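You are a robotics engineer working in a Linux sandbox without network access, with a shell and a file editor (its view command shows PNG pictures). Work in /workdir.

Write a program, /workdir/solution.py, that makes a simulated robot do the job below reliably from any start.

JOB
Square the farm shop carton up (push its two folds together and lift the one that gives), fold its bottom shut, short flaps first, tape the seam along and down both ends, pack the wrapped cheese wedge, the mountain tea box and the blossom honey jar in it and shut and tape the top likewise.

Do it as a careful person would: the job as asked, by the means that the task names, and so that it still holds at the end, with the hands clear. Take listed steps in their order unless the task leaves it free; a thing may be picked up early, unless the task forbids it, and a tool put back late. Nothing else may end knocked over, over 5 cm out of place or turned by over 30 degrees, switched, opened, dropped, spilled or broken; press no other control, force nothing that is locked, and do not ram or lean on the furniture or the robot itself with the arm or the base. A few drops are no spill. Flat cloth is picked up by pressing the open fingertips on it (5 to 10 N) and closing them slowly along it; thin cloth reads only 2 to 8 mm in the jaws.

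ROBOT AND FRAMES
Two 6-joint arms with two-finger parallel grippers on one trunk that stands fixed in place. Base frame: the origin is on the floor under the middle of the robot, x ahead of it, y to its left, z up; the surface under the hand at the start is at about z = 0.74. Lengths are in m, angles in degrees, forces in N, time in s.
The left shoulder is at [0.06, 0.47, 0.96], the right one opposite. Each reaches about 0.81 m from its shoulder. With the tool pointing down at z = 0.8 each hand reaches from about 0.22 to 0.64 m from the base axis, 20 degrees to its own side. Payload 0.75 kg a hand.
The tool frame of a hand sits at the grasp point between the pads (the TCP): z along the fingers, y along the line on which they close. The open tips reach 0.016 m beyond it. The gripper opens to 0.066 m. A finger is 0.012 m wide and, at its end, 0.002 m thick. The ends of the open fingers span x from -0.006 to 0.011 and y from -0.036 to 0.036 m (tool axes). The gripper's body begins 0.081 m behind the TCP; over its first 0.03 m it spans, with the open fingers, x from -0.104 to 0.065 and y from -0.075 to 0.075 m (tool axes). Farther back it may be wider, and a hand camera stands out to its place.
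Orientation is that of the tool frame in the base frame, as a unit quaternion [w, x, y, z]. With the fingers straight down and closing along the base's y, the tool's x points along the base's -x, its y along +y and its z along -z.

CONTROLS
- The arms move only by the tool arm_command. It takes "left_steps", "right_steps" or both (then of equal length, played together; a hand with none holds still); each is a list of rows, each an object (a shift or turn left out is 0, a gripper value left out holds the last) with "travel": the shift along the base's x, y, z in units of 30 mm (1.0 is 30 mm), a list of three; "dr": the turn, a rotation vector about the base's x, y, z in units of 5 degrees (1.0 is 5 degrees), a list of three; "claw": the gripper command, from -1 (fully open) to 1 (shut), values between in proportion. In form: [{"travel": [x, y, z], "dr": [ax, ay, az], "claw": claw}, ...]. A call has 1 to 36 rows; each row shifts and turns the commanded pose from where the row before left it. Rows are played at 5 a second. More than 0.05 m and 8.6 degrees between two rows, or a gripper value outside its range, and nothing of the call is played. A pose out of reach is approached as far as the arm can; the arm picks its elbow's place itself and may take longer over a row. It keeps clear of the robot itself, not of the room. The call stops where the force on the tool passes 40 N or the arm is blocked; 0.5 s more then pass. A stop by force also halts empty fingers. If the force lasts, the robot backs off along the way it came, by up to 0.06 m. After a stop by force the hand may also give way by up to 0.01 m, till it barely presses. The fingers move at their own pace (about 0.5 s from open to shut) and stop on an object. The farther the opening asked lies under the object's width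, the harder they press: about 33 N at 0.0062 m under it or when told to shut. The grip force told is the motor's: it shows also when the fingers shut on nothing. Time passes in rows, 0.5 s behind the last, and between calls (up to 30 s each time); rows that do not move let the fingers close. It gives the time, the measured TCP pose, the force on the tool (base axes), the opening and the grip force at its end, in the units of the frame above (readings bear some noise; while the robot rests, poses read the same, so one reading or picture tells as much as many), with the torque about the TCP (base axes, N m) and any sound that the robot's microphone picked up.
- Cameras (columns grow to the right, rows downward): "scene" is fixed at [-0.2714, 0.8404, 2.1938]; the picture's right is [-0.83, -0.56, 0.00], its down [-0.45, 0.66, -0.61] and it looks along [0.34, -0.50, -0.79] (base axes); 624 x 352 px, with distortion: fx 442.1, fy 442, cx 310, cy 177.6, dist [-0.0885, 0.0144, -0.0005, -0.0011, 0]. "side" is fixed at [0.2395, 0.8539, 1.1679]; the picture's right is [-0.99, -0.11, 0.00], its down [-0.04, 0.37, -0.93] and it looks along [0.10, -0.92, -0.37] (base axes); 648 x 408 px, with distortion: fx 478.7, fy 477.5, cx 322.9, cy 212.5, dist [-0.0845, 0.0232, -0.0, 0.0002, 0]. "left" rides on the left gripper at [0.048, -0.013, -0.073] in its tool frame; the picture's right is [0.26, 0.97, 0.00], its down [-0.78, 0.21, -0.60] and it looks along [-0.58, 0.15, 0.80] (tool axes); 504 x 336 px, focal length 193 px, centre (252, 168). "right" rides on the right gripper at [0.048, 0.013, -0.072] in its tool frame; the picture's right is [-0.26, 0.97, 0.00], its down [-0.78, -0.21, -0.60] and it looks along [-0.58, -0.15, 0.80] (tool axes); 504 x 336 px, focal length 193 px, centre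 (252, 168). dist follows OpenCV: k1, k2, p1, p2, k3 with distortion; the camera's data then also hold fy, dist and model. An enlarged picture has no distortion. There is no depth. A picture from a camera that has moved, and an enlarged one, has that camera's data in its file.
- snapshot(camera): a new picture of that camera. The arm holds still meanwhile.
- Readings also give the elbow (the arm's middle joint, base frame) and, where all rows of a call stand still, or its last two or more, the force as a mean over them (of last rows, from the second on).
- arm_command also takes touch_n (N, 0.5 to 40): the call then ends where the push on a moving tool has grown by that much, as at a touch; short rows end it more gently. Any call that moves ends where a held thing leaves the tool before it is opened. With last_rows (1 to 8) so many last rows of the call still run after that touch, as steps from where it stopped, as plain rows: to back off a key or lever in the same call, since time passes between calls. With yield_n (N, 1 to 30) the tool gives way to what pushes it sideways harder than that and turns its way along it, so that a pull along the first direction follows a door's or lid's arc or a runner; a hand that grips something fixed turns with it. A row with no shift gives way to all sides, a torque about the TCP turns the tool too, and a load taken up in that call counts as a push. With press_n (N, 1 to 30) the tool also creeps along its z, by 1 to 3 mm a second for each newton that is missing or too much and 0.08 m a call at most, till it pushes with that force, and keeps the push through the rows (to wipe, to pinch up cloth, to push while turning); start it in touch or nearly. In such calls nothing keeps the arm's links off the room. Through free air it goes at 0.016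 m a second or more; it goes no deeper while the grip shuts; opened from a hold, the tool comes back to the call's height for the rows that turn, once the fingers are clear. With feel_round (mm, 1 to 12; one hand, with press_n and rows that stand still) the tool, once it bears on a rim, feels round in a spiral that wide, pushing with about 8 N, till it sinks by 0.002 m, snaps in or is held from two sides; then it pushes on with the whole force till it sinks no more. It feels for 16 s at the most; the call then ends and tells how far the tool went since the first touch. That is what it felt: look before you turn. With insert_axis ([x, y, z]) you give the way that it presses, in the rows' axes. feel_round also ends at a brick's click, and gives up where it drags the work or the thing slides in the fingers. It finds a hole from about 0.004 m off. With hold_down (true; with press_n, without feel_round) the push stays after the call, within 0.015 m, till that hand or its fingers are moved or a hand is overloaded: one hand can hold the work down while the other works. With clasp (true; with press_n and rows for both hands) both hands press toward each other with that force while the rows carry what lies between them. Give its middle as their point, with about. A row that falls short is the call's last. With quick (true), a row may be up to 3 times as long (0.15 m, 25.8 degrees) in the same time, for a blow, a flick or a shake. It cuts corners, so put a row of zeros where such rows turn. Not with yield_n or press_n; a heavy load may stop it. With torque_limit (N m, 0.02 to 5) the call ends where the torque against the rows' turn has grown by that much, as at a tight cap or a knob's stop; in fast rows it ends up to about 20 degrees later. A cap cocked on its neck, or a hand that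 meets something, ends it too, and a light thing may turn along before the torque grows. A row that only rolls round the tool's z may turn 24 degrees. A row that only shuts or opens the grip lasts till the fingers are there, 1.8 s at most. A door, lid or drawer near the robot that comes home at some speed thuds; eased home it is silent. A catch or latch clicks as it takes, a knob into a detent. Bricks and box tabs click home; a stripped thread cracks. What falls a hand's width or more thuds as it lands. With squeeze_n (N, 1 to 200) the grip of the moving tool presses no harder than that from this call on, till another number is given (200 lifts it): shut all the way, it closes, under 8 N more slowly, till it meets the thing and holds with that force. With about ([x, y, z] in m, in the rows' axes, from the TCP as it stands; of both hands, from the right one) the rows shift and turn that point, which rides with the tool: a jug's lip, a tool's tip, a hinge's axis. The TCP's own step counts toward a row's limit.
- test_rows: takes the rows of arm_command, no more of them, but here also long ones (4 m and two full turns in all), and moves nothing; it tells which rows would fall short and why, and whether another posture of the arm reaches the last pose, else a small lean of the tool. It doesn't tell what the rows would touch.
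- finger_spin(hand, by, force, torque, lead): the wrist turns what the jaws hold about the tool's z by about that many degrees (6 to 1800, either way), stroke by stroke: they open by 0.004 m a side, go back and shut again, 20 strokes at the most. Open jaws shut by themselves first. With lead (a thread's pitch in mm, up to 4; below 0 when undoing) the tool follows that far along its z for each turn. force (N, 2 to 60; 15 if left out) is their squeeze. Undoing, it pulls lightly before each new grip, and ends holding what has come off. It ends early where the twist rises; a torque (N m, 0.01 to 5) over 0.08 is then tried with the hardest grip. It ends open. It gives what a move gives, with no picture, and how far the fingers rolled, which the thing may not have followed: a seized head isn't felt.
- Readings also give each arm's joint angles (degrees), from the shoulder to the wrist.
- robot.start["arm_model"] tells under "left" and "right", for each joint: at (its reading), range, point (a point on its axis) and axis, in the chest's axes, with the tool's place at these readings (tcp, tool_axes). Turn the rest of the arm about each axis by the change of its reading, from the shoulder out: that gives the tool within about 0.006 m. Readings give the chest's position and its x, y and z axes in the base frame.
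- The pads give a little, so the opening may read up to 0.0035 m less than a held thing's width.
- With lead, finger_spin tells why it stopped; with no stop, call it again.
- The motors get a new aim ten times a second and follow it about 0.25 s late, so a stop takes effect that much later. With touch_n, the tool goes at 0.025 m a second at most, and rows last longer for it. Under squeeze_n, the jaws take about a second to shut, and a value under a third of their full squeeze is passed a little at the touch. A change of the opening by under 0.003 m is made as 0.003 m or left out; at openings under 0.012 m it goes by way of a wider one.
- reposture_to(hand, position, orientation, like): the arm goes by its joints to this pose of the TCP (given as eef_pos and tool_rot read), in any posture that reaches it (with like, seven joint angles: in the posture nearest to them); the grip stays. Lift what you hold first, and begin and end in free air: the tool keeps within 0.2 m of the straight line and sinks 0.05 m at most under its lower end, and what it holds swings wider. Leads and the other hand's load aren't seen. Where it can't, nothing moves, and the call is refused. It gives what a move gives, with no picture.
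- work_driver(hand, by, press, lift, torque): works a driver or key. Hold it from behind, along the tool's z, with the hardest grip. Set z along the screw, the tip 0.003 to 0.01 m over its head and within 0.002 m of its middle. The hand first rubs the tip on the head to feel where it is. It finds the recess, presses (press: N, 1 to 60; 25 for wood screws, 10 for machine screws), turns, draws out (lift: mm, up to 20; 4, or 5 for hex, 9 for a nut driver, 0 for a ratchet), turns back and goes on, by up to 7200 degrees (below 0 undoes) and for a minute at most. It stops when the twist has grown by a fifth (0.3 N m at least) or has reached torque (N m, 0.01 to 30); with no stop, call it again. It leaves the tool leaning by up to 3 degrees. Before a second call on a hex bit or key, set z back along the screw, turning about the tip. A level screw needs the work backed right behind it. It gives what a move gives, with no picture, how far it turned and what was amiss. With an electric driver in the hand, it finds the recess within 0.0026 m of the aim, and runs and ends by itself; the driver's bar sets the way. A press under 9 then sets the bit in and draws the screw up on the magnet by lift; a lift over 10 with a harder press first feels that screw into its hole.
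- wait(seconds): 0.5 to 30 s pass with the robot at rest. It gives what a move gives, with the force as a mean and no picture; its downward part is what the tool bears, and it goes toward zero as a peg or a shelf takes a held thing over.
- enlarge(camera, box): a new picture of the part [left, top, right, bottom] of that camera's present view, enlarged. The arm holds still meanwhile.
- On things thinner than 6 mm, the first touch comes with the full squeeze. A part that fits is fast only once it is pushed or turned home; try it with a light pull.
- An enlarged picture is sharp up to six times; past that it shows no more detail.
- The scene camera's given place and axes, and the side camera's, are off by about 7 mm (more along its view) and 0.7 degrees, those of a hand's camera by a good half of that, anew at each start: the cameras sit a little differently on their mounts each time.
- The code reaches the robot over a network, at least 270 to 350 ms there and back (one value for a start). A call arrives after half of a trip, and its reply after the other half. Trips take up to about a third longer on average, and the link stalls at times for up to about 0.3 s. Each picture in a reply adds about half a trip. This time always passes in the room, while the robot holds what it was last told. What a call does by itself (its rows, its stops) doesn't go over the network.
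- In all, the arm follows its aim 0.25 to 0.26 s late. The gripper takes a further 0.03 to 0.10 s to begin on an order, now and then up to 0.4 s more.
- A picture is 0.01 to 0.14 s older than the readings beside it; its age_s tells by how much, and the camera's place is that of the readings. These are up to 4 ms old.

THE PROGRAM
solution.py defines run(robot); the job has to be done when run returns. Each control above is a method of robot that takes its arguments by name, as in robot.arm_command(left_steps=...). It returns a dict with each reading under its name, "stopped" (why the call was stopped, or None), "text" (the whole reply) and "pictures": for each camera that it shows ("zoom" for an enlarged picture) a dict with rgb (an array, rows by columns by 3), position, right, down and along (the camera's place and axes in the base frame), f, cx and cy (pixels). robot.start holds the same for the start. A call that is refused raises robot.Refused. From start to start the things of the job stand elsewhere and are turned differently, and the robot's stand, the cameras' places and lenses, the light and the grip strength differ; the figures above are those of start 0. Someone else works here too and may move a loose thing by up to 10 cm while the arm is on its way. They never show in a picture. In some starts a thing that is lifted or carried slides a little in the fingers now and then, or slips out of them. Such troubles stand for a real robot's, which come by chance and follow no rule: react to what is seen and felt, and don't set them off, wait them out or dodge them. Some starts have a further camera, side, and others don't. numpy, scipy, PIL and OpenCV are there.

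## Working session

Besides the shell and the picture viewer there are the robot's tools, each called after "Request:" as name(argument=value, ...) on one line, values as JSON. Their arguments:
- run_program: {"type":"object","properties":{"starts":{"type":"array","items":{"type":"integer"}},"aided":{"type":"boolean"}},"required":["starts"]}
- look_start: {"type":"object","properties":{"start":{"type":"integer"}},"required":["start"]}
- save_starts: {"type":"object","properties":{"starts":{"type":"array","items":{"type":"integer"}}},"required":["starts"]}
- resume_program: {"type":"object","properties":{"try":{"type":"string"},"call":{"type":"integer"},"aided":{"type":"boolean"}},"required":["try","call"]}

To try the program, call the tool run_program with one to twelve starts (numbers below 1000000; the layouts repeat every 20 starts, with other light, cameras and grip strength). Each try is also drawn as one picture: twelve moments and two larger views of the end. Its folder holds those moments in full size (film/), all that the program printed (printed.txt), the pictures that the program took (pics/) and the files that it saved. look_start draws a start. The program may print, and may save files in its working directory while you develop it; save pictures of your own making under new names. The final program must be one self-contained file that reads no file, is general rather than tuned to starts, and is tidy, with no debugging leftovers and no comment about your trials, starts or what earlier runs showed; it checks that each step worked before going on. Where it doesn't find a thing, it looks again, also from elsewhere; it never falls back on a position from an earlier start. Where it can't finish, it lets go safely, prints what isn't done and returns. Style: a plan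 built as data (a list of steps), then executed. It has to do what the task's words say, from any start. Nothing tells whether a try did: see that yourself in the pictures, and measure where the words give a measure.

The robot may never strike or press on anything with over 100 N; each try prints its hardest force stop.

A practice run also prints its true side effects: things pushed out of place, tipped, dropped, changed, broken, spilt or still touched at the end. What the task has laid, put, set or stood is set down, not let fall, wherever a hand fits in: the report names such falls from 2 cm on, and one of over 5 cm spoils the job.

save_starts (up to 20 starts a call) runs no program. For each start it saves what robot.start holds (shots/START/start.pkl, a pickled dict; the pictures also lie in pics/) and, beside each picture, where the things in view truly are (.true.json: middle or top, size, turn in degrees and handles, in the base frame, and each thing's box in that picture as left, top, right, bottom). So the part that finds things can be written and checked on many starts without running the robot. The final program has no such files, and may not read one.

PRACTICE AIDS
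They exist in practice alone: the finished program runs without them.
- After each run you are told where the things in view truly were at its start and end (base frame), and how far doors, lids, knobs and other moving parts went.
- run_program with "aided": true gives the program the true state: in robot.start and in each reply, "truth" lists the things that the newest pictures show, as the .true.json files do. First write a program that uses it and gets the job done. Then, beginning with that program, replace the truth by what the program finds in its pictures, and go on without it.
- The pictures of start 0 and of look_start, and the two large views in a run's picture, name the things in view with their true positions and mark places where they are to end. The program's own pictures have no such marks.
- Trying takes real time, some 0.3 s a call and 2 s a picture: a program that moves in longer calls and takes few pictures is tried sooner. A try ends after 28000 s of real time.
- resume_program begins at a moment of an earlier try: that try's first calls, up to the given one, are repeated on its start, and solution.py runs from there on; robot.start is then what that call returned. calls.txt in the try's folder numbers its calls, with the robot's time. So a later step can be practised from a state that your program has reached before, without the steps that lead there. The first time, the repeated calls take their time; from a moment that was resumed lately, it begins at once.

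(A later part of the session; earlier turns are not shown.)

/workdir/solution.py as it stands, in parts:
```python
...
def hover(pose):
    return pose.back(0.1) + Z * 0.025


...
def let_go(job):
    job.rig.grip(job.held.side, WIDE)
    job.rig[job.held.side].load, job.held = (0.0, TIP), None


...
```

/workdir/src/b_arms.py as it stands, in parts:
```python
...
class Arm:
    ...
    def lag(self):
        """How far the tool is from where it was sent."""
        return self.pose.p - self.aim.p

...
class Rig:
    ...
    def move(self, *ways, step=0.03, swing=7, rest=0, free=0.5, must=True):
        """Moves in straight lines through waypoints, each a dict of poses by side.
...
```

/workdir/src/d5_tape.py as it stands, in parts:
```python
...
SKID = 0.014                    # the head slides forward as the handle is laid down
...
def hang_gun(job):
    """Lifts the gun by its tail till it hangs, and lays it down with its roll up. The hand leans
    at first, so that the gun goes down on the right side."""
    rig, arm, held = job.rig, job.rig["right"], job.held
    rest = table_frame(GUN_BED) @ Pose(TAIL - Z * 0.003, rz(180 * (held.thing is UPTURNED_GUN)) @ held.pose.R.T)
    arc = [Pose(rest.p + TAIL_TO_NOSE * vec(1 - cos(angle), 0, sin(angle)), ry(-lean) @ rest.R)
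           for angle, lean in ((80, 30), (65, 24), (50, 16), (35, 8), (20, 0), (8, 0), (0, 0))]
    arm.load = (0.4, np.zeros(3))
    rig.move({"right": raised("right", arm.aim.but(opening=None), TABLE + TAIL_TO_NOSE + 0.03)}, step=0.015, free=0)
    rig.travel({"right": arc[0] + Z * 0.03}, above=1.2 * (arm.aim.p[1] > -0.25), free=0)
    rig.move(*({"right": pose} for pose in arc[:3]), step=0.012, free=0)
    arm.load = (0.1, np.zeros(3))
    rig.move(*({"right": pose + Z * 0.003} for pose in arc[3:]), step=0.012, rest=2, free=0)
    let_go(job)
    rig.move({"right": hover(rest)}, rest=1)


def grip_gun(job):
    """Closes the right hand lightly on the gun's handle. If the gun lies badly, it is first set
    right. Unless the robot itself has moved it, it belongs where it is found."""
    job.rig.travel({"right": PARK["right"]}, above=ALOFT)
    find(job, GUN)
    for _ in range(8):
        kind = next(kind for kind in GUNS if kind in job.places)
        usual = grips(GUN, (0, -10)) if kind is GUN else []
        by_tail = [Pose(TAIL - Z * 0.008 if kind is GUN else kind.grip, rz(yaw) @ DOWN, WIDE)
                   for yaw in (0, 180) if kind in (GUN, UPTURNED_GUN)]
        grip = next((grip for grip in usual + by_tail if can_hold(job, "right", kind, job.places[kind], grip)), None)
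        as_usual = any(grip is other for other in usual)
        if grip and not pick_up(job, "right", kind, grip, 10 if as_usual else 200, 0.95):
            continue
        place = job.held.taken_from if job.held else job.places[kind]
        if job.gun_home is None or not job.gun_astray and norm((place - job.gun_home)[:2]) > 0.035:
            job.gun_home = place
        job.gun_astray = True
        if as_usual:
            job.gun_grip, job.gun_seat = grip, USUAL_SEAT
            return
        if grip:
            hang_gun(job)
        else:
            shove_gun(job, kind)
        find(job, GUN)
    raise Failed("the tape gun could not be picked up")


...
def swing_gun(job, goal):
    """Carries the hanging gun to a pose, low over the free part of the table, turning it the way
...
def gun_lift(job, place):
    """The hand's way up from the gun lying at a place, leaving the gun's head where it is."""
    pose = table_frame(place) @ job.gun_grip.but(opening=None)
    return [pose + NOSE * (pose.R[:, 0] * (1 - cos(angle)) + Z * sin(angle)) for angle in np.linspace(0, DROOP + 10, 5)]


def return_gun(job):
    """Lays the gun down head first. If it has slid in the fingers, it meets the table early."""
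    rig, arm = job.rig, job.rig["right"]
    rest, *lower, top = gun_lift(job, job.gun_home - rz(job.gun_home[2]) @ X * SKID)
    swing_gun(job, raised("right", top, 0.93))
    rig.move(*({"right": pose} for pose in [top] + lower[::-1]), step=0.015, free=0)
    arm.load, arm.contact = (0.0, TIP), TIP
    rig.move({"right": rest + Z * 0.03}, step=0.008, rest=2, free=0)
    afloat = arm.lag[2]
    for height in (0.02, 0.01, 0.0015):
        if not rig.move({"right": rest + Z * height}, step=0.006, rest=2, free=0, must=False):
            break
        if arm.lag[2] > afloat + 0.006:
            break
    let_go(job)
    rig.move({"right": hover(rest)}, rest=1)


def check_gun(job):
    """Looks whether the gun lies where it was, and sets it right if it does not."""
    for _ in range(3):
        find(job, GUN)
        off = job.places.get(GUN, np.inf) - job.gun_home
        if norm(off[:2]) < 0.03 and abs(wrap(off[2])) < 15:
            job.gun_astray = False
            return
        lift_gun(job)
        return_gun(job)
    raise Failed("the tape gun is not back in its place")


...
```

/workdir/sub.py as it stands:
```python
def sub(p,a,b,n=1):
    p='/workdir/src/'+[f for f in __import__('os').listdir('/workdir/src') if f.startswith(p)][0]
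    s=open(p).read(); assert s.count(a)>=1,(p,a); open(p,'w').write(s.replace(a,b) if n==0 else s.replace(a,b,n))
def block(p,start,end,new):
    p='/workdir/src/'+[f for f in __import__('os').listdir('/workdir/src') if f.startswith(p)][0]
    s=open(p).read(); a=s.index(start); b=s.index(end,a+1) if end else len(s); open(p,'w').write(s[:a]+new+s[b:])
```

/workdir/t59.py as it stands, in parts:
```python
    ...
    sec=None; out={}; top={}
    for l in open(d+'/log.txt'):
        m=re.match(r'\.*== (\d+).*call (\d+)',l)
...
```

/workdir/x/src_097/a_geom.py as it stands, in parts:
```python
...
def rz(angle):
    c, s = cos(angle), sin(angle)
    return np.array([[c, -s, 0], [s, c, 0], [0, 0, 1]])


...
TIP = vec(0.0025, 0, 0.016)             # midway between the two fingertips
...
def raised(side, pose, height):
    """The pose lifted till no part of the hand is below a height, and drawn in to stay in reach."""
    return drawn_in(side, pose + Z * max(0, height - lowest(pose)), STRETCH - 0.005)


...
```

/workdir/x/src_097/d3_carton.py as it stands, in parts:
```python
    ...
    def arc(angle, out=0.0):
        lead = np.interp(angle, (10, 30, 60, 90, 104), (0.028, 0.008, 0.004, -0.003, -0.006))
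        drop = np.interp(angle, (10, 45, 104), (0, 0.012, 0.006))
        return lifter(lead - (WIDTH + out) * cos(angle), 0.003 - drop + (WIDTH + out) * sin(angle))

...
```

View /workdir/v/a.png

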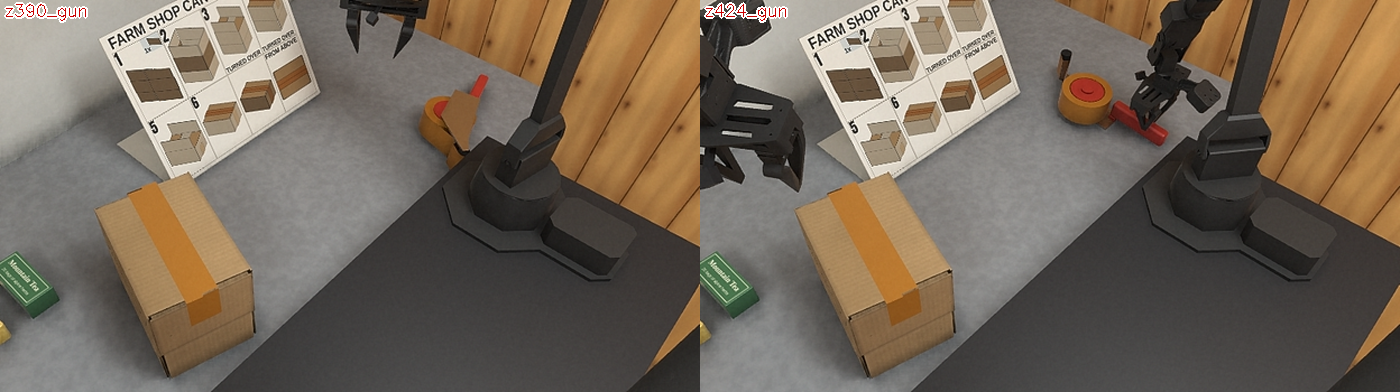

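```bash
cd /workdir; cat > x/e62.py <<'E'
from sub import *
block('d5', '''    arm.load = (0.1, np.zeros(3))
    rig.move(*({"right": pose + Z * 0.003}''', 'def grip_gun', '''    arm.load = (0.1, np.zeros(3))
    rig.move(*({"right": pose} for pose in arc[3:]), step=0.012, free=0)
    lower_gun(job, rest)


def lower_gun(job, rest):
    """Lowers the gun's handle to the table and lets go. If it has slid in the fingers, it is there early."""
    rig, arm = job.rig, job.rig["right"]
    arm.load, arm.contact = (0.0, TIP), TIP
    rig.move({"right": rest + Z * 0.03}, step=0.008, rest=2, free=0)
    afloat = arm.lag[2]
    for height in (0.02, 0.01, 0.0015):
        moved = rig.move({"right": rest + Z * height}, step=0.006, rest=2, free=0, must=False)
        if not moved or arm.lag[2] > afloat + 0.006:
            break
    let_go(job)
    rig.move({"right": hover(rest)}, rest=1)


''')
sub('d5', '(35, 8), (20, 0), (8, 0), (0, 0))]', '(35, 8), (20, 0), (10, 0))]')
block('d5', 'def return_gun', 'def check_gun', '''def return_gun(job):
    """Lays the gun down head first."""
    rest, *lower, top = gun_lift(job, job.gun_home - rz(job.gun_home[2]) @ X * SKID)
    swing_gun(job, raised("right", top, 0.93))
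    job.rig.move(*({"right": pose} for pose in [top] + lower[::-1]), step=0.015, free=0)
    lower_gun(job, rest)


''')
E
PYTHONPATH=. python3 x/e62.py; cat src/d4_flaps.py
```

```text
# ---------------------------------------------------------------------------------------------
# Steps: the flaps, and packing
# ---------------------------------------------------------------------------------------------

# The fingertips' way over a short flap: inward from its wall, up from its hinge, and their lean.
# The flaps spring back by over a third, so they are pushed far down into the carton.
BOTTOM_TUCK = [(-0.04, 0.08, 30), (-0.012, 0.06, 30), (0.012, 0.058, 30), (0.03, 0.052, 30), (0.05, 0.025, 25),
               (0.052, 0.003, 20), (0.043, -0.024, 15), (0.03, -0.038, 8), (0.02, -0.04, 0), (0.014, -0.04, -6)]
TOP_TUCK = [(-0.025, 0.11, 30), (-0.018, 0.06, 28), (0.01, 0.058, 25), (0.03, 0.052, 22), (0.05, 0.025, 18),
            (0.052, 0.003, 14), (0.046, -0.018, 10), (0.04, -0.03, 8), (0.032, -0.036, 6), (0.028, -0.039, 6)]

# A long flap's angle, and for each hand the distance from the hinge, the lean across the seam,
# the place along the seam and the lean along it.
CLOSING = vec((-60, 0.06, 35, 0, 0, 0.06, 45, 0, 0),
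              (25, 0.064, 35, 0, 0, 0.064, 35, 0, 0),
              (60, 0.058, 35, 0, 0, 0.055, 38, 0, 0),
              (75, 0.056, 33, -0.02, 10, 0.05, 40, 0.02, 0),
              (90, 0.052, 25, -0.045, 20, 0.05, 40, 0.045, 0))
STRADDLE = 0.06                 # the left hand's opening, with a fingertip on either long flap


def fold_short_flaps(job, way, ends, hand):
    """Folds both short flaps at once, so that their pushes cancel, and lets the creases set."""
    def hands(inward, up, lean):
        return {side: job.carton @ tips_at((end * (END - inward), 0, SHORT_HINGE + up), hand(end, lean), opening=0)
                for side, end in ends.items()}

    rig = job.rig
    rig.travel(hands(*way[0]), above=job.carton.p[2] + LONG_HINGE + FLAP + 0.015)
    rig.move(hands(*way[1]), rest=2)
    rig.move(*(hands(*stop) for stop in way[2:]), step=0.006, rest=2, free=0)
    rig.wait(15)
    depth = max(rig[side].pose.place(TIP)[2] for side in SIDES) - job.carton.p[2] - SHORT_HINGE
    rig.move(*(hands(*stop) for stop in way[-2:4:-1]), hands(0.045, 0.04, way[4][2]), hands(0.02, 0.1, 28),
             step=0.012, free=0)
    if depth > -0.012:
        raise Failed("the short flaps would not go down")


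def fold_bottom_short_flaps(job):
    fold_short_flaps(job, BOTTOM_TUCK, {"left": 1, "right": -1}, lambda end, lean: leaning(90 + 90 * end, lean, -90))
    measure_carton(job, (0, 95, 0, 95))


def fold_top_short_flaps(job):
    place_carton(job)
    fold_short_flaps(job, TOP_TUCK, {"left": -1, "right": 1}, lambda end, lean: leaning(90 * end, lean, 90 - 90 * end))
    measure_carton(job, (job.flaps[0], 80, job.flaps[2], 80))


def by_long_flap(side, angle, radius, face=1):
    """Where fingertips touch a long flap's outer face, or its inner one, in the carton's frame."""
    return vec(0, SIDES[side] * (FLANK - BOARD / 2 - radius * sin(angle) + face * 0.005 * cos(angle)),
               LONG_HINGE + radius * cos(angle) + face * 0.003 * sin(angle))


def closing(job, side, angle, aside=0.0):
    """The pose in which a hand has pushed its long flap to an angle, at least so far along the seam."""
    columns = CLOSING.T[1:5] if side == "left" else CLOSING.T[5:]
    radius, lean, along, slant = (np.interp(angle, CLOSING[:, 0], column) for column in columns)
    point = by_long_flap(side, angle, radius) - X * SIDES[side] * max(abs(along), aside)
    if side == "left":
        return job.carton @ tips_at(point, rx(-lean) @ leaning(0, slant, 0), TIP + Y * STRADDLE / 2, opening=STRADDLE)
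    return job.carton @ tips_at(point, leaning(90, lean, 90), opening=0)


def take_over_flaps(job):
    """The left hand sets a fingertip on each long flap, which frees the right hand."""
    def straddle(lean, along, slant, press):
        return job.carton @ tips_at((along, STRADDLE / 2, LONG_HINGE), rx(-lean) @ leaning(0, slant, 0),
                                    TIP + Y * STRADDLE / 2 - X * 0.0055, push=Z * -press)

    rig, right = job.rig, closing(job, "right", 90, 0.06)
    rig.move({"left": straddle(12, -0.06, 25, 2), "right": right}, {"left": straddle(0, -0.07, 35, 10)},
             step=0.006, swing=4, rest=2, free=0)
    rig.move({"right": right + Z * 0.02}, {"right": right.back(0.09) + Z * 0.03}, step=0.02)
    if rig["left"].lag[2] > 0.014:
        raise Failed("the long flaps would not shut")
    rig.move({"left": rig["left"].aim + rig["left"].lag * (1, 1, 0)}, rest=1, free=0)
    measure_carton(job, (90, 90, 90, 90), sides=["right"])


def fold_both_long_flaps(job):
    """Folds both long flaps at once, so that their pushes cancel."""
    rig = job.rig
    start = {side: closing(job, side, min(job.flaps[1 + s], 0) - 14) for side, s in SIDES.items()}
    rig.travel({side: pose.back(0.05) for side, pose in start.items()}, above=ALOFT)
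    rig.move(start, step=0.015, rest=2)
    rig.move(*({side: closing(job, side, angle) for side in SIDES} for angle in (10, 25, 45, 60, 75, 90)),
             step=0.006, swing=4, rest=1, free=0)
    take_over_flaps(job)


def fold_top_long_flaps(job):
    """The goods keep the top's short flaps from taking a full set, so the left hand holds them
    down till the right long flap covers them; then it folds its own."""
    def holder(height, lean):
        return job.carton @ tips_at((0, 0.035, LONG_HINGE + height), leaning(-90, lean, 90), opening=WIDE)

    def sweep(side, first, last, aside=0.0):
        angles = np.linspace(first, last, int(abs(last - first) / 15) + 2)
        rig.move(*({side: closing(job, side, angle, aside)} for angle in angles), step=0.006, swing=4, rest=1, free=0)

    if job.flaps[2] > 35:
        fold_both_long_flaps(job)
        return
    rig = job.rig
    start = {side: min(job.flaps[1 + s], 0) - 17 for side, s in SIDES.items()}
    rig.travel({"left": holder(0.09, 12), "right": closing(job, "right", start["right"]).back(0.06)}, above=0.93)
    rig.move({"left": holder(0.03, 8), "right": closing(job, "right", start["right"])}, step=0.015, rest=2)
    rig.move({"left": holder(-0.033, 8)}, step=0.006, rest=1, free=0)
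    sweep("right", start["right"], 56)
    rig.move({"left": holder(0.02, 10)}, {"left": holder(0.1, 20) + job.carton.R @ Y * 0.03}, step=0.012, free=0)
    rig.travel({"left": closing(job, "left", start["left"], 0.04).back(0.06)}, above=0.93)
    sweep("right", 56, 90)
    rig.move({"left": closing(job, "left", start["left"], 0.04)}, step=0.015, rest=2)
    sweep("left", start["left"], 90, 0.04)
    take_over_flaps(job)


def spread_long_flaps(job):
    """Bends the top's long flaps outward, to let a hand into the carton."""
    def hands(angle, radius):
        return {side: job.carton @ tips_at(by_long_flap(side, angle, radius, -1), leaning(-90 * s, 15, 90 * s),
                                           opening=WIDE) for side, s in SIDES.items()}

    rig = job.rig
    for _ in range(2):
        place_carton(job)
        inward = max(job.flaps[0], job.flaps[2], 0)
        rig.travel(hands(inward + 5, 0.11), above=0.94)
        rig.move(hands(inward + 10, 0.1), hands(inward + 15, 0.06), rest=2)
        rig.move(*(hands(angle, 0.055) for angle in (-10, -30, -50, -65, -75)), step=0.006, rest=4, free=0)
        rig.move(*(hands(angle, 0.055) for angle in (-50, -30, -5)), hands(-5, 0.12), step=0.012, free=0)
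        measure_carton(job, (-33, 0, -33, 0))
        if max(job.flaps[0], job.flaps[2]) < -15:
            return
    raise Failed("the top's long flaps would not stay spread")


def is_packed(job, thing):
    """Whether more of a thing's colour shows in the carton than before it was first fetched."""
    views = measure_carton(job)
    opening = job.carton.place(block([-LENGTH / 2, LENGTH / 2], [-WIDTH / 2, WIDTH / 2], [LONG_HINGE]))
    pixels = sum((view.evidence(thing.parts[0][0])[view.cover([opening])] > 0).sum() for view in views)
    return pixels > job.colour_inside.setdefault(thing, pixels) + 200


def pack(job, thing, along, roll):
    """Sets one of the goods down across the carton. Near its ends the hand rolls to clear the flaps."""
    rig = job.rig
    if is_packed(job, thing):
        return
    place_carton(job)
    if thing not in job.places:
        find(job, thing)
    for _ in range(5):
        set_aside(job, [thing])
        grip = packing_grip(job, thing, job.places[thing])
        if lift_good(job, "left", thing, grip):
            break
    else:
        raise Failed(f"the {thing.name} could not be picked up")
    rig.move({"left": raised("left", rig["left"].aim, headroom(job))})
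    floor = vec(along, -0.003, BOARD * 2 - LONG_HINGE)
    across = rz(-90 - heading(-grip.R[:, 0]))
    lowered = Pose(floor + Z * thing.room[1] * abs(sin(roll)), ry(-roll) @ across)

    def hand(height):
        way = vec(-along * np.clip(height * 2.7, 0, 0.42), 0, height)
        return raised("left", job.carton @ (lowered + way) @ in_hand.inverted, 0)

    in_hand = job.held.pose
    rig.travel({"left": hand(0.18)}, above=0.95)
    measure_held(job)
    in_hand = job.held.pose
    if norm(turn_of(in_hand.R @ grip.R)) > 15:
        raise Failed(f"the {thing.name} has turned in the fingers")
    rig.move({"left": hand(0.08)}, {"left": hand(0.02)}, step=0.012, rest=1)
    rig.move({"left": hand(0)}, step=0.005, rest=2, free=0)
    let_go(job)
    rig.move({"left": hand(0.015).back(0.02)}, {"left": hand(0.08)}, {"left": hand(0.18)}, step=0.015, free=0)
    if not is_packed(job, thing):
        raise Failed(f"the {thing.name} is not in the carton")
```

```bash
cd /workdir; cat src/d3_carton.py
```

```text
# ---------------------------------------------------------------------------------------------
# Steps: squaring the carton and turning it
# ---------------------------------------------------------------------------------------------

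END, FLANK = 0.113, 0.078               # from the squared carton's middle to its walls' outer faces


def centre_carton(job):
    """Slides the flat carton between the arms with the fingertips on its top."""
    rig = job.rig

    def pins(place, lift):
        return {side: table_frame(place) @ tips_at((0.02, along, 0.011 + lift),
                                                   rz(-place[2]) @ leaning(-55 * SIDES[side], 18, -20 * SIDES[side]),
                                                   opening=0) for side, along in holds.items()}

    job.places.pop(FLAT_CARTON, None)
    depth = 0.002
    for _ in range(7):
        place = job.lying[:3]
        if norm((place - SQUARING_PLACE)[:2]) < 0.012 and abs(place[2]) < 4 or job.lying[3] > 15:
            return
        holds = {"left": 0.12, "right": -0.1}
        if not all(reachable(side, pose, pose + Z * 0.05) for side, pose in pins(place, 0).items()):
            holds = {"right": 0.12}
        rig.travel({**PARK, **pins(place, 0.05)}, above=CARRYING)
        rig.move(pins(place, 0.012), rest=2)
        path = [place + (SQUARING_PLACE - place) * (min(2 * share, 1), share, share) for share in np.linspace(0, 1, 7)]
        pressed = [{side: pose.but(push=Z * -4) for side, pose in pins(stop, -depth).items()} for stop in path]
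        if not rig.move(*pressed, step=0.008, rest=2, free=0, must=False):
            depth -= 0.006
        rig.move({side: rig[side].aim.but(push=np.zeros(3)) + Z * 0.05 for side in holds}, step=0.015, free=0)
        measure_lying(job)
        if norm(job.lying[:2] - place[:2]) < 0.006:
            depth += 0.003
    raise Failed("the flat carton could not be brought between the arms")


def square_carton(job):
    """Pushes the folds together and lifts the right one, which gives. The walls are bent well past
    square, since they spring back."""
    rig = job.rig

    def stop(out, height, lean=24):
        return frame @ tips_at((0, LENGTH + out, height), leaning(-90, lean, 90), vec(0.008, 0, 0.016), opening=WIDE)

    def lifter(y, height):
        return frame @ tips_at((0, y, height), leaning(90, 12, 0), vec(0.0025, -WIDE / 2, 0.016), opening=WIDE)

    def arc(angle, out=0.0):
        lead = np.interp(angle, (10, 30, 60, 90, 104), (0.028, 0.008, 0.004, -0.003, -0.006))
        drop = np.interp(angle, (10, 45, 104), (0, 0.012, 0.006))
        return lifter(lead - (WIDTH + out) * cos(angle), 0.003 - drop + (WIDTH + out) * sin(angle))

    def presser(angle, lift, press=4, opening=0.03):
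        """The fingertips on the upper wall, since the rear one would wedge in the closing fold."""
        lean = np.interp(angle, (106, 130), (-6, 10))
        point = (0, WIDE - opening / 2 - WIDTH * cos(angle),
                 2 * BOARD + WIDTH * sin(angle) + abs(sin(lean)) * opening / 2 + lift)
        return {"right": frame @ tips_at(point, leaning(90, lean, 0), opening=opening, push=Z * -press)}

    def both(angle):
        return {"left": stop(0.006, np.interp(angle, (20, 60), (0.0005, 0.007)), np.interp(angle, (20, 80), (24, 38))),
                "right": arc(angle)}

    def resistance():
        return -rig["right"].lag @ frame.R[:, 1]

    def part_layers(height):
        """The layers only part where the fingertip meets the fold at the right height. Returns 0 if
        they have, 1 if it was too low and lifted them both, and -1 if it slid over them."""
        rig.travel({"left": stop(0.006, 0.06), "right": lifter(-WIDTH - 0.015, 0.06)}, above=CARRYING)
        rig.move({"left": stop(0.006, 0.02), "right": lifter(-WIDTH - 0.01, 0.02)}, rest=2)
        rig.move({"left": stop(0.006, 0.01), "right": lifter(-WIDTH - 0.01, height)}, step=0.005, rest=2)
        rig.move({"left": stop(0.006, 0.0005)}, step=0.005, free=0)
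        rig.move({"right": lifter(0.04 - WIDTH, height)}, step=0.006, rest=1, free=0)
        if resistance() < 0.008:
            return -1
        rig.move({"right": lifter(0.04 - WIDTH, 0.03)}, step=0.005, rest=1, free=0)
        if rig.move(*map(both, (20, 30, 40, 50)), step=0.01, rest=1, free=0, must=False) and resistance() < 0.028:
            return 0
        rig.move(*map(both, (40, 30, 20)), *({"right": lifter(y - WIDTH, height)} for y in (0.02, -0.01)),
                 step=0.01, free=0)
        return 1

    height = 0.0075
    for _ in range(8):
        corner = job.lying[3]
        frame = table_frame(job.lying) @ Pose(Y * (WIDTH * cos(corner) - LENGTH) / 2, np.eye(3))
        if corner < 15:
            corner, miss = 50, part_layers(height)
            if miss:
                height += 0.0015 * miss
                measure_lying(job)
                centre_carton(job)
                continue
        else:
            rig.travel({"left": stop(0.05, 0.1), "right": arc(corner, 0.04) + frame.R @ Y * -0.02}, above=0.95)
            rig.move({"left": stop(0.015, 0.008), "right": arc(corner) + frame.R @ Y * -0.02}, step=0.015, rest=2)
            frame = table_frame(SQUARING_PLACE + Y * (WIDTH - LENGTH) / 2)
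            rig.move({"left": stop(0.006, 0.008), "right": arc(corner) + Y * -0.01}, step=0.008, free=0)
        rig.move(*map(both, np.r_[corner + 10:100:10, 104]), step=0.01, free=0)
        rig.move(*(presser(104, -0.004, opening=opening) for opening in np.linspace(WIDE, 0.03, 7)), swing=3, free=0)
        rig.move({"left": stop(0.02, 0.015, 38), **presser(106, -0.004)}, {"left": stop(0.14, 0.08)}, free=0)
        rig.move(*(presser(angle, -0.004) for angle in (115, 125, 137)), step=0.008, rest=8, free=0)
        rig.move(*(presser(angle, lift, 0) for angle, lift in ((125, 0.002), (110, 0.006), (95, 0.015), (90, 0.05))),
                 step=0.008, free=0)
        measure_lying(job)
        if job.lying[3] > 80:
            return
    raise Failed("the carton would not open out")


def clasp(middle, yaw, half, roll, offset, tilt=0, twists=(0, 0), force=0):
    """Both hands' poses with their open fingertips on two opposite walls, half apart from the
    middle and rolled about the line between them. Twisted against each other about that line,
    the hands do not let the carton swivel on one fingertip of each."""
    frame = Pose(middle, rz(yaw) @ ry(-roll))
    spot = TIP - X * 0.0055 * np.clip(tilt / 6, -1, 1)
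    return {side: frame @ tips_at(offset + s * half * Y, ry(twist) @ np.array([Z, -s * X, -s * Y]).T @ ry(tilt), spot,
                                  opening=WIDE, push=rz(yaw) @ Y * -s * force)
            for (side, s), twist in zip(SIDES.items(), twists)}


def stand_bottom_up(job):
    """Clasps the lying carton by its short walls and stands it on its top flaps."""
    if job.carton:
        measure_carton(job)
        return
    rig, middle, yaw = job.rig, lying_frame(*job.lying).p, job.lying[2]
    goal, tight = vec(0.39, -0.05, BOTTOM_UP), END - 0.009

    def hands(middle, yaw, half, roll):
        return clasp(middle, yaw, half, roll, vec(0.016, 0, 0.02))

    rig.travel(hands(middle + Z * 0.07, yaw, END + 0.06, 90), above=0.88)
    rig.move(hands(middle, yaw, END + 0.05, 90), hands(middle, yaw, END + 0.012, 90), rest=2)
    rig.move(hands(middle, yaw, END + 0.005, 90), step=0.005, rest=1)
    rig.move(hands(middle, yaw, tight, 90), step=0.004, rest=2, free=0)
    rig.move(hands(middle + Z * 0.03, yaw, tight, 90),
             *(hands(goal + Z * 0.0435, 0, tight, roll) for roll in range(90, -1, -10)), step=0.015, swing=6, free=0)
    rig.move(hands(goal, 0, tight, 0), hands(goal, 0, END + 0.01, 0), step=0.005, rest=1, free=0)
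    rig.move(hands(goal + Z * 0.03, 0, END + 0.07, 0), step=0.015)
    job.carton = Pose(goal, rz(90))
    measure_carton(job)


def turn_to_work_place(job):
    """Pinches the near long flap and turns the carton till its seam points away from the robot."""
    rig = job.rig
    pinch = Pose(vec(0, FLANK - BOARD / 2, LONG_HINGE + 0.02), rz(180) @ DOWN, 0.04)
    start = np.r_[job.carton.p[:2], 120 + wrap(heading(job.carton.R[:, 0]) - 120, 180)]
    goal = WORK_PLACE + Z * (WORK_YAW + 180)
    path = [table_frame(start + (goal - start) * share) @ (pinch + Z * (BOTTOM_UP - TABLE))
            for share in np.linspace(0, 1, 9)]
    rig.travel({"right": path[0] + Z * 0.09}, above=ALOFT)
    rig.move({"right": path[0]}, step=0.02, rest=2)
    if rig.grip("right", 0, 15) > 0.008:
        raise Failed("the carton's flap is not between the fingers")
    rig.move(*({"right": pose.but(opening=None)} for pose in path[1:]), swing=5, rest=2, free=0)
    rig.grip("right", 0.03)
    rig.move({"right": raised("right", path[-1].but(opening=None), ALOFT)}, step=0.02)
    job.carton = Pose(WORK_PLACE + Z * BOTTOM_UP, rz(WORK_YAW))
    measure_carton(job, (0, 95, 0, 95))


def place_carton(job):
    """If the standing carton has strayed from the work place, slides it back by its long walls."""
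    def hands(share, gap, lift=0.0, force=0):
        middle = start.p + (WORK_PLACE - start.p) * (share, share, 0) + Z * lift
        return clasp(middle, yaw + (WORK_YAW - yaw) * share, FLANK + gap, 180, Z * -0.011, 18, (0, 33), force)

    rig = job.rig
    for _ in range(3):
        start, yaw = job.carton, heading(job.carton.R[:, 0])
        if norm((start.p - WORK_PLACE)[:2]) < 0.028 and abs(yaw - WORK_YAW) < 7:
            return
        rig.travel(hands(0, 0.075, 0.06), above=start.p[2] + 0.14)
        rig.move(hands(0, 0.04), hands(0, 0.01), step=0.02, rest=2)
        rig.move(hands(0, -0.002, force=8), step=0.003, rest=1, free=0)
        rig.move(*(hands(share, -0.002, force=8) for share in np.linspace(0, 1, 6)), hands(1, 0.012),
                 step=0.006, swing=3, free=0)
        rig.move(hands(1, 0.04), hands(1, 0.075, 0.06), step=0.02)
        job.carton = Pose(WORK_PLACE + Z * start.p[2], rz(WORK_YAW))
        measure_carton(job)
    raise Failed("the carton could not be brought back to the work place")


def turning_frame(x, y, yaw, roll):
    """The carton's frame as it rests on its top flaps, on an end or on its bottom."""
    return Pose(vec(x, y, np.interp(roll, (0, 90, 180), (BOTTOM_UP, TABLE + END, UPRIGHT))), rz(yaw) @ ry(-roll))


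def measure_turning(job):
    """The half-taped carton's place, and by how much it has been turned over: as far as intended,
    or half way."""
    guesses = [np.r_[job.carton.p[:2], heading(job.carton.R[:, 0]), roll]
               for roll in (0 if job.carton.p[2] > UPRIGHT else 180, 90)]
    *place, roll = fit_carton(watch(job.rig), lambda values: carton_parts(turning_frame(*values), 90, [90] * 4),
                              guesses, (0.03, 0.03, 10, 0.1))
    return *place, round(roll)


def turn_over(job, x, y, yaw, start):
    """Clasps the carton by its long walls, about its centre of mass, and turns it onto its bottom."""
    rig, middle = job.rig, turning_frame(x, y, yaw, start).p
    air, goal = vec(0.37, -0.05, 0.935), WORK_PLACE + Z * (UPRIGHT + 0.002)

    def hands(middle, yaw, gap, roll, tilt, force=0):
        return clasp(middle, yaw, FLANK + gap, roll, Z * -0.011, tilt, (-12, 33), force)

    def held(middle, yaw, roll, tilt):
        return hands(middle, yaw, -0.001, roll, tilt, 9)

    tilt = -16 * cos(start)
    rig.travel(hands(middle + Z * 0.06, yaw, 0.05, start, tilt * 1.25), above=0.9)
    rig.move(hands(middle, yaw, 0.03, start, tilt), hands(middle, yaw, 0.01, start, tilt), rest=2)
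    rig.move(hands(middle, yaw, 0.004, start, tilt), step=0.005, rest=1)
    rig.move(held(middle, yaw, start, tilt), step=0.001, rest=2, free=0)
    rig.move(held(middle + Z * 0.03, yaw, start, tilt * 0.7), *(held(air, 0, roll, 0) for roll in range(start, 181, 10)),
             held(goal + Z * 0.06, WORK_YAW, 180, 18), held(goal + Z * 0.02, WORK_YAW, 180, 18),
             step=0.015, swing=5, free=0)
    job.carton, job.flaps = Pose(WORK_PLACE + Z * UPRIGHT, rz(WORK_YAW)), (0, 0, 0, 0)
    rig.move(held(goal, WORK_YAW, 180, 18), hands(goal, WORK_YAW, 0.012, 180, 18), step=0.004, free=0)
    rig.move(hands(goal + Z * 0.03, WORK_YAW, 0.042, 180, 20), hands(goal + Z * 0.16, WORK_YAW, 0.052, 160, 10),
             step=0.02)


def turn_upright(job):
    for _ in range(4):
        x, y, yaw, roll = measure_turning(job)
        if roll == 180:
            job.carton = Pose(vec(x, y, UPRIGHT), rz(yaw))
            return
        turn_over(job, x, y, yaw, roll)
    raise Failed("the carton would not turn over")
```

```bash
cd /workdir; for f in runs/*/log.txt; do awk -v f=$f '/^== /{s=$2" "$3" "$4" "$5} /left the tool/{print f, s, $1}' $f; done | sed 's/runs\///; s/\/log.txt//' | tail -40; grep -l "== 19" runs/*/log.txt | sed 's/.*start//; s/\/.*//' | sort -n | uniq | tr '\n' ' '; echo; grep -h "HELD.*\(cheese\|tea\|jar\)" runs/09*/log.txt | awk '{print}' | cut -c1-110 | sort -k9 | tail -5
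```

```text
026_start10  STOP
085_start6 8 take the tape c186
085_start6 8 take the tape c502
092_start1 9 take the tape c192
097_start19 12 put the tape c310
097_start33 1 set the goods c57
097_start33 10 tape the bottom's c431
0 1 2 3 4 5 6 7 8 9 10 12 14 16 17 18 24 27 30 31 35 
   HELD c102 tea box [-0.  0. -1.  2.] sup 0.95 err mm [ 4. -8. -0.]
   HELD c76 tea box [-0.  3.  1.  3.] sup 0.95 err mm [ 8. -5. -2.]
   HELD c72 tea box [-0.  3.  1.  5.] sup 0.95 err mm [-0. -2. -1.]
   HELD c114 tea box [0. 0. 1. 2.] sup 0.95 err mm [-5.  2. -1.]
   HELD c114 tea box [-0.  1. -1.  2.] sup 0.95 err mm [-5. -2. -2.]
```

```bash
cd /workdir; grep -n "left the tool" -B6 -A22 runs/097_start33/log.txt | head -34 | cut -c1-190; grep -h "HELD.*\(cheese\|tea\|jar\)" runs/0[89]*/log.txt | python3 -c "
import sys,re
n=0
for l in sys.stdin:
    n+=1; v=[float(x) for x in re.findall(r'-?\d+\.',l.split('[')[1].split(']')[0])]
    if abs(v[0])>4 or abs(v[1])>7 or v[3]>9: print(l.rstrip()[:100])
print(n)"
```

```text
34- c50 l [0.293 0.055 0.892] e [0.  0.7 0.4] [-0.  -0.3 -0.2] F [-3  8  1] w 0.066 q [-65  21  95  15  54 -47]
35-   search c51 cheese wedge [  0.321   0.037 -30.418] true ([0.319, 0.043, 0.76], -30.0, 0)
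36- c52 l [0.298 0.051 0.826] e [-2.7  1.9 -1.6] [ 0.6 -0.   0. ] F [0 1 2] w 0.066 q [-65  28  97  17  45 -49]
37-   search c53 cheese wedge [  0.321   0.037 -30.432] true ([0.319, 0.043, 0.76], -30.0, 0)
38- c54 l [0.307 0.043 0.801] e [-0.7 -2.1  2.2] [-0.1  0.1  0.1] F [-4  7  4] w 0.066 q [-64  33  95  17  42 -49]
39- c55 l [0.315 0.04  0.771] e [ 0.8 -0.7  0.7] [-0.3 -0.1 -0.3] F [-4  6  4] w 0.066 q [-63  37  94  17  38 -49]
40:   c57 TEXT stopped in row 6 (left hand): the held thing left the tool; the commanded pose is now the measured one {}
41- c57 l [0.3   0.051 0.852] e [0. 0. 0.] [0. 0. 0.] F [ 2 -3  1] w 0.0013 q [-64  26  96  15  49 -47]
42-   FAILED c57 an arm was stopped on its way ['make_room:1214', 'set_aside:1205', 'lift_good:1134']
43- c61 l [0.295 0.051 0.979] e [ 1.1 -3.5  1.9] [-0.2 -0.4 -0.2] F [ 1 -2 -5] w 0.0658 q [-65  16  85  13  69 -44]
44- c61 r [ 0.297 -0.421  1.169] e [ 0.6  0.7 -1.7] [0.4 0.1 0.2] F [-5  1 -8] w 0.066 q [ 11 -19  88   1 110   2]
45- c62 l [0.3   0.419 1.068] e [-0.2 -1.4  7.8] [-0.7 -0.6  0.1] F [ 7 -2  2] w 0.0658 q [-12 -22 110   4  93  -9]
46- c62 r [ 0.3   -0.42   1.059] e [-0.3  0.1 -0.6] [ 0.2 -0.3  0.3] F [6 1 5] w 0.066 q [ 13 -22 112  -1  88  -4]
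47- c63 l [0.332 0.125 1.158] e [ 1.6 -4.1  2.4] [-0.5  0.7 -0.1] F [-3  4 -3] w 0.0658 q [-48   9  61  -6  97   4]
48- c63 r [ 0.331 -0.188  1.154] e [ 1.3  1.1 -0.9] [-0.   0.5  0.2] F [-6 -4 -4] w 0.066 q [ 42  -1  74  10  92 -24]
49-   TRUE c65 [ 0.273 -0.237  0.746] hd 78.3 Zz -0.00 th 2 
50-   carton [  0.274  -0.241 -11.851   4.423] support [0.95]
51-== 1 set the goods aside (call 65)
52- c66 l [0.356 0.298 1.073] e [ 2.9 -1.9  2.4] [-0.3 -0.3  0.5] F [ 7 -4  2] w 0.0658 q [-23  -7  96  -9  88   2]
53-   search c67 cheese wedge [  0.319   0.039 -29.734] true ([0.316, 0.045, 0.76], -29.0, 0)
54-   search c67 tea box None true ([0.492, -0.062, 0.76], 52.0, 0)
55-   search c67 honey jar [ 0.396  0.204 -0.028] true ([0.393, 0.209, 0.771], -17.0, 0)
56- c68 l [0.307 0.244 1.061] e [-0.5  1.  -0.2] [-0.2  0.1  0.1] F [ 6 -4  3] w 0.0658 q [-31 -18 114 -19  68   1]
57-   search c69 tea box [ 0.493 -0.067 52.382] true ([0.492, -0.062, 0.76], 52.0, 0)
58- c70 l [0.29  0.056 0.892] e [0.6 0.4 0.5] [ 0.1 -0.6 -0.3] F [-4  7  0] w 0.0658 q [-66  21  96  16  54 -48]
59-   search c71 cheese wedge [  0.318   0.039 -29.517] true ([0.316, 0.045, 0.76], -29.0, 0)
60- c72 l [0.296 0.051 0.827] e [-1.1  0.6 -1.1] [ 0.2 -0.2 -0.1] F [ 0 -2  4] w 0.0658 q [-65  28  98  17  45 -51]
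61-   search c73 cheese wedge [  0.318   0.039 -29.511] true ([0.316, 0.045, 0.76], -29.0, 0)
62- c74 l [0.305 0.046 0.8  ] e [-0.1 -1.1  1.2] [ 0.   0.1 -0. ] F [-3  7  2] w 0.0658 q [-64  32  96  17  42 -50]
--
316-   search c424 tape gun [ 0.44  -0.59  -6.297] true ([0.408, -0.591, 0.769], -6.0, 0)
317- c425 r [ 0.355 -0.607  0.79 ] e [-0.5  0.   0.9] [-0.3  0.3 -0.2] F [ 2 -1  4] w 0.0658 q [-24  17 126  -2  36 156]
318- c426 r [ 0.354 -0.607  0.759] e [-1.6  0.   0.2] [-0.   0.1 -0.2] F [3 0 3] w 0.0658 q [-24  22 126  -1  30 156]
319- c428 r [ 0.429 -0.615  0.911] e [-1.9  0.4 -2.5] [ 0.2  0.6 -0.2] F [-10   3  -6] w 0.0224 q [-20  13 102  -1  64 159]
   HELD c394 tea box [ 2.  5. -1. 16.] sup 0.89 err mm [ 1. -4.  3.]
   HELD c75 tea box [ 1. -8. -1. 10.] sup 0.61 err mm [18.  3. -3.]
   HELD c74 tea box [-1.  4.  1. 18.] sup 0.94 err mm [2. 0. 8.]
   HELD c356 cheese wedge [-0.  9.  0.  6.] sup 0.84 err mm [-5.  2.  1.]
   HELD c365 honey jar [ -5. -10.  -0.   6.] sup 0.74 err mm [6. 2. 1.]
   HELD c88 tea box [ 6.  5. -0.  7.] sup 0.58 err mm [-6.  1. -4.]
   HELD c56 cheese wedge [-1.  9. -1.  4.] sup 0.77 err mm [ 4. -2. -2.]
   HELD c56 cheese wedge [ 0. 11. -1.  2.] sup 0.83 err mm [ 1.  1. -1.]
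   HELD c88 honey jar [-5.  1.  0.  2.] sup 0.54 err mm [1. 0. 0.]
   HELD c374 cheese wedge [0. 8. 0. 3.] sup 0.80 err mm [-3. -1.  1.]
211
```

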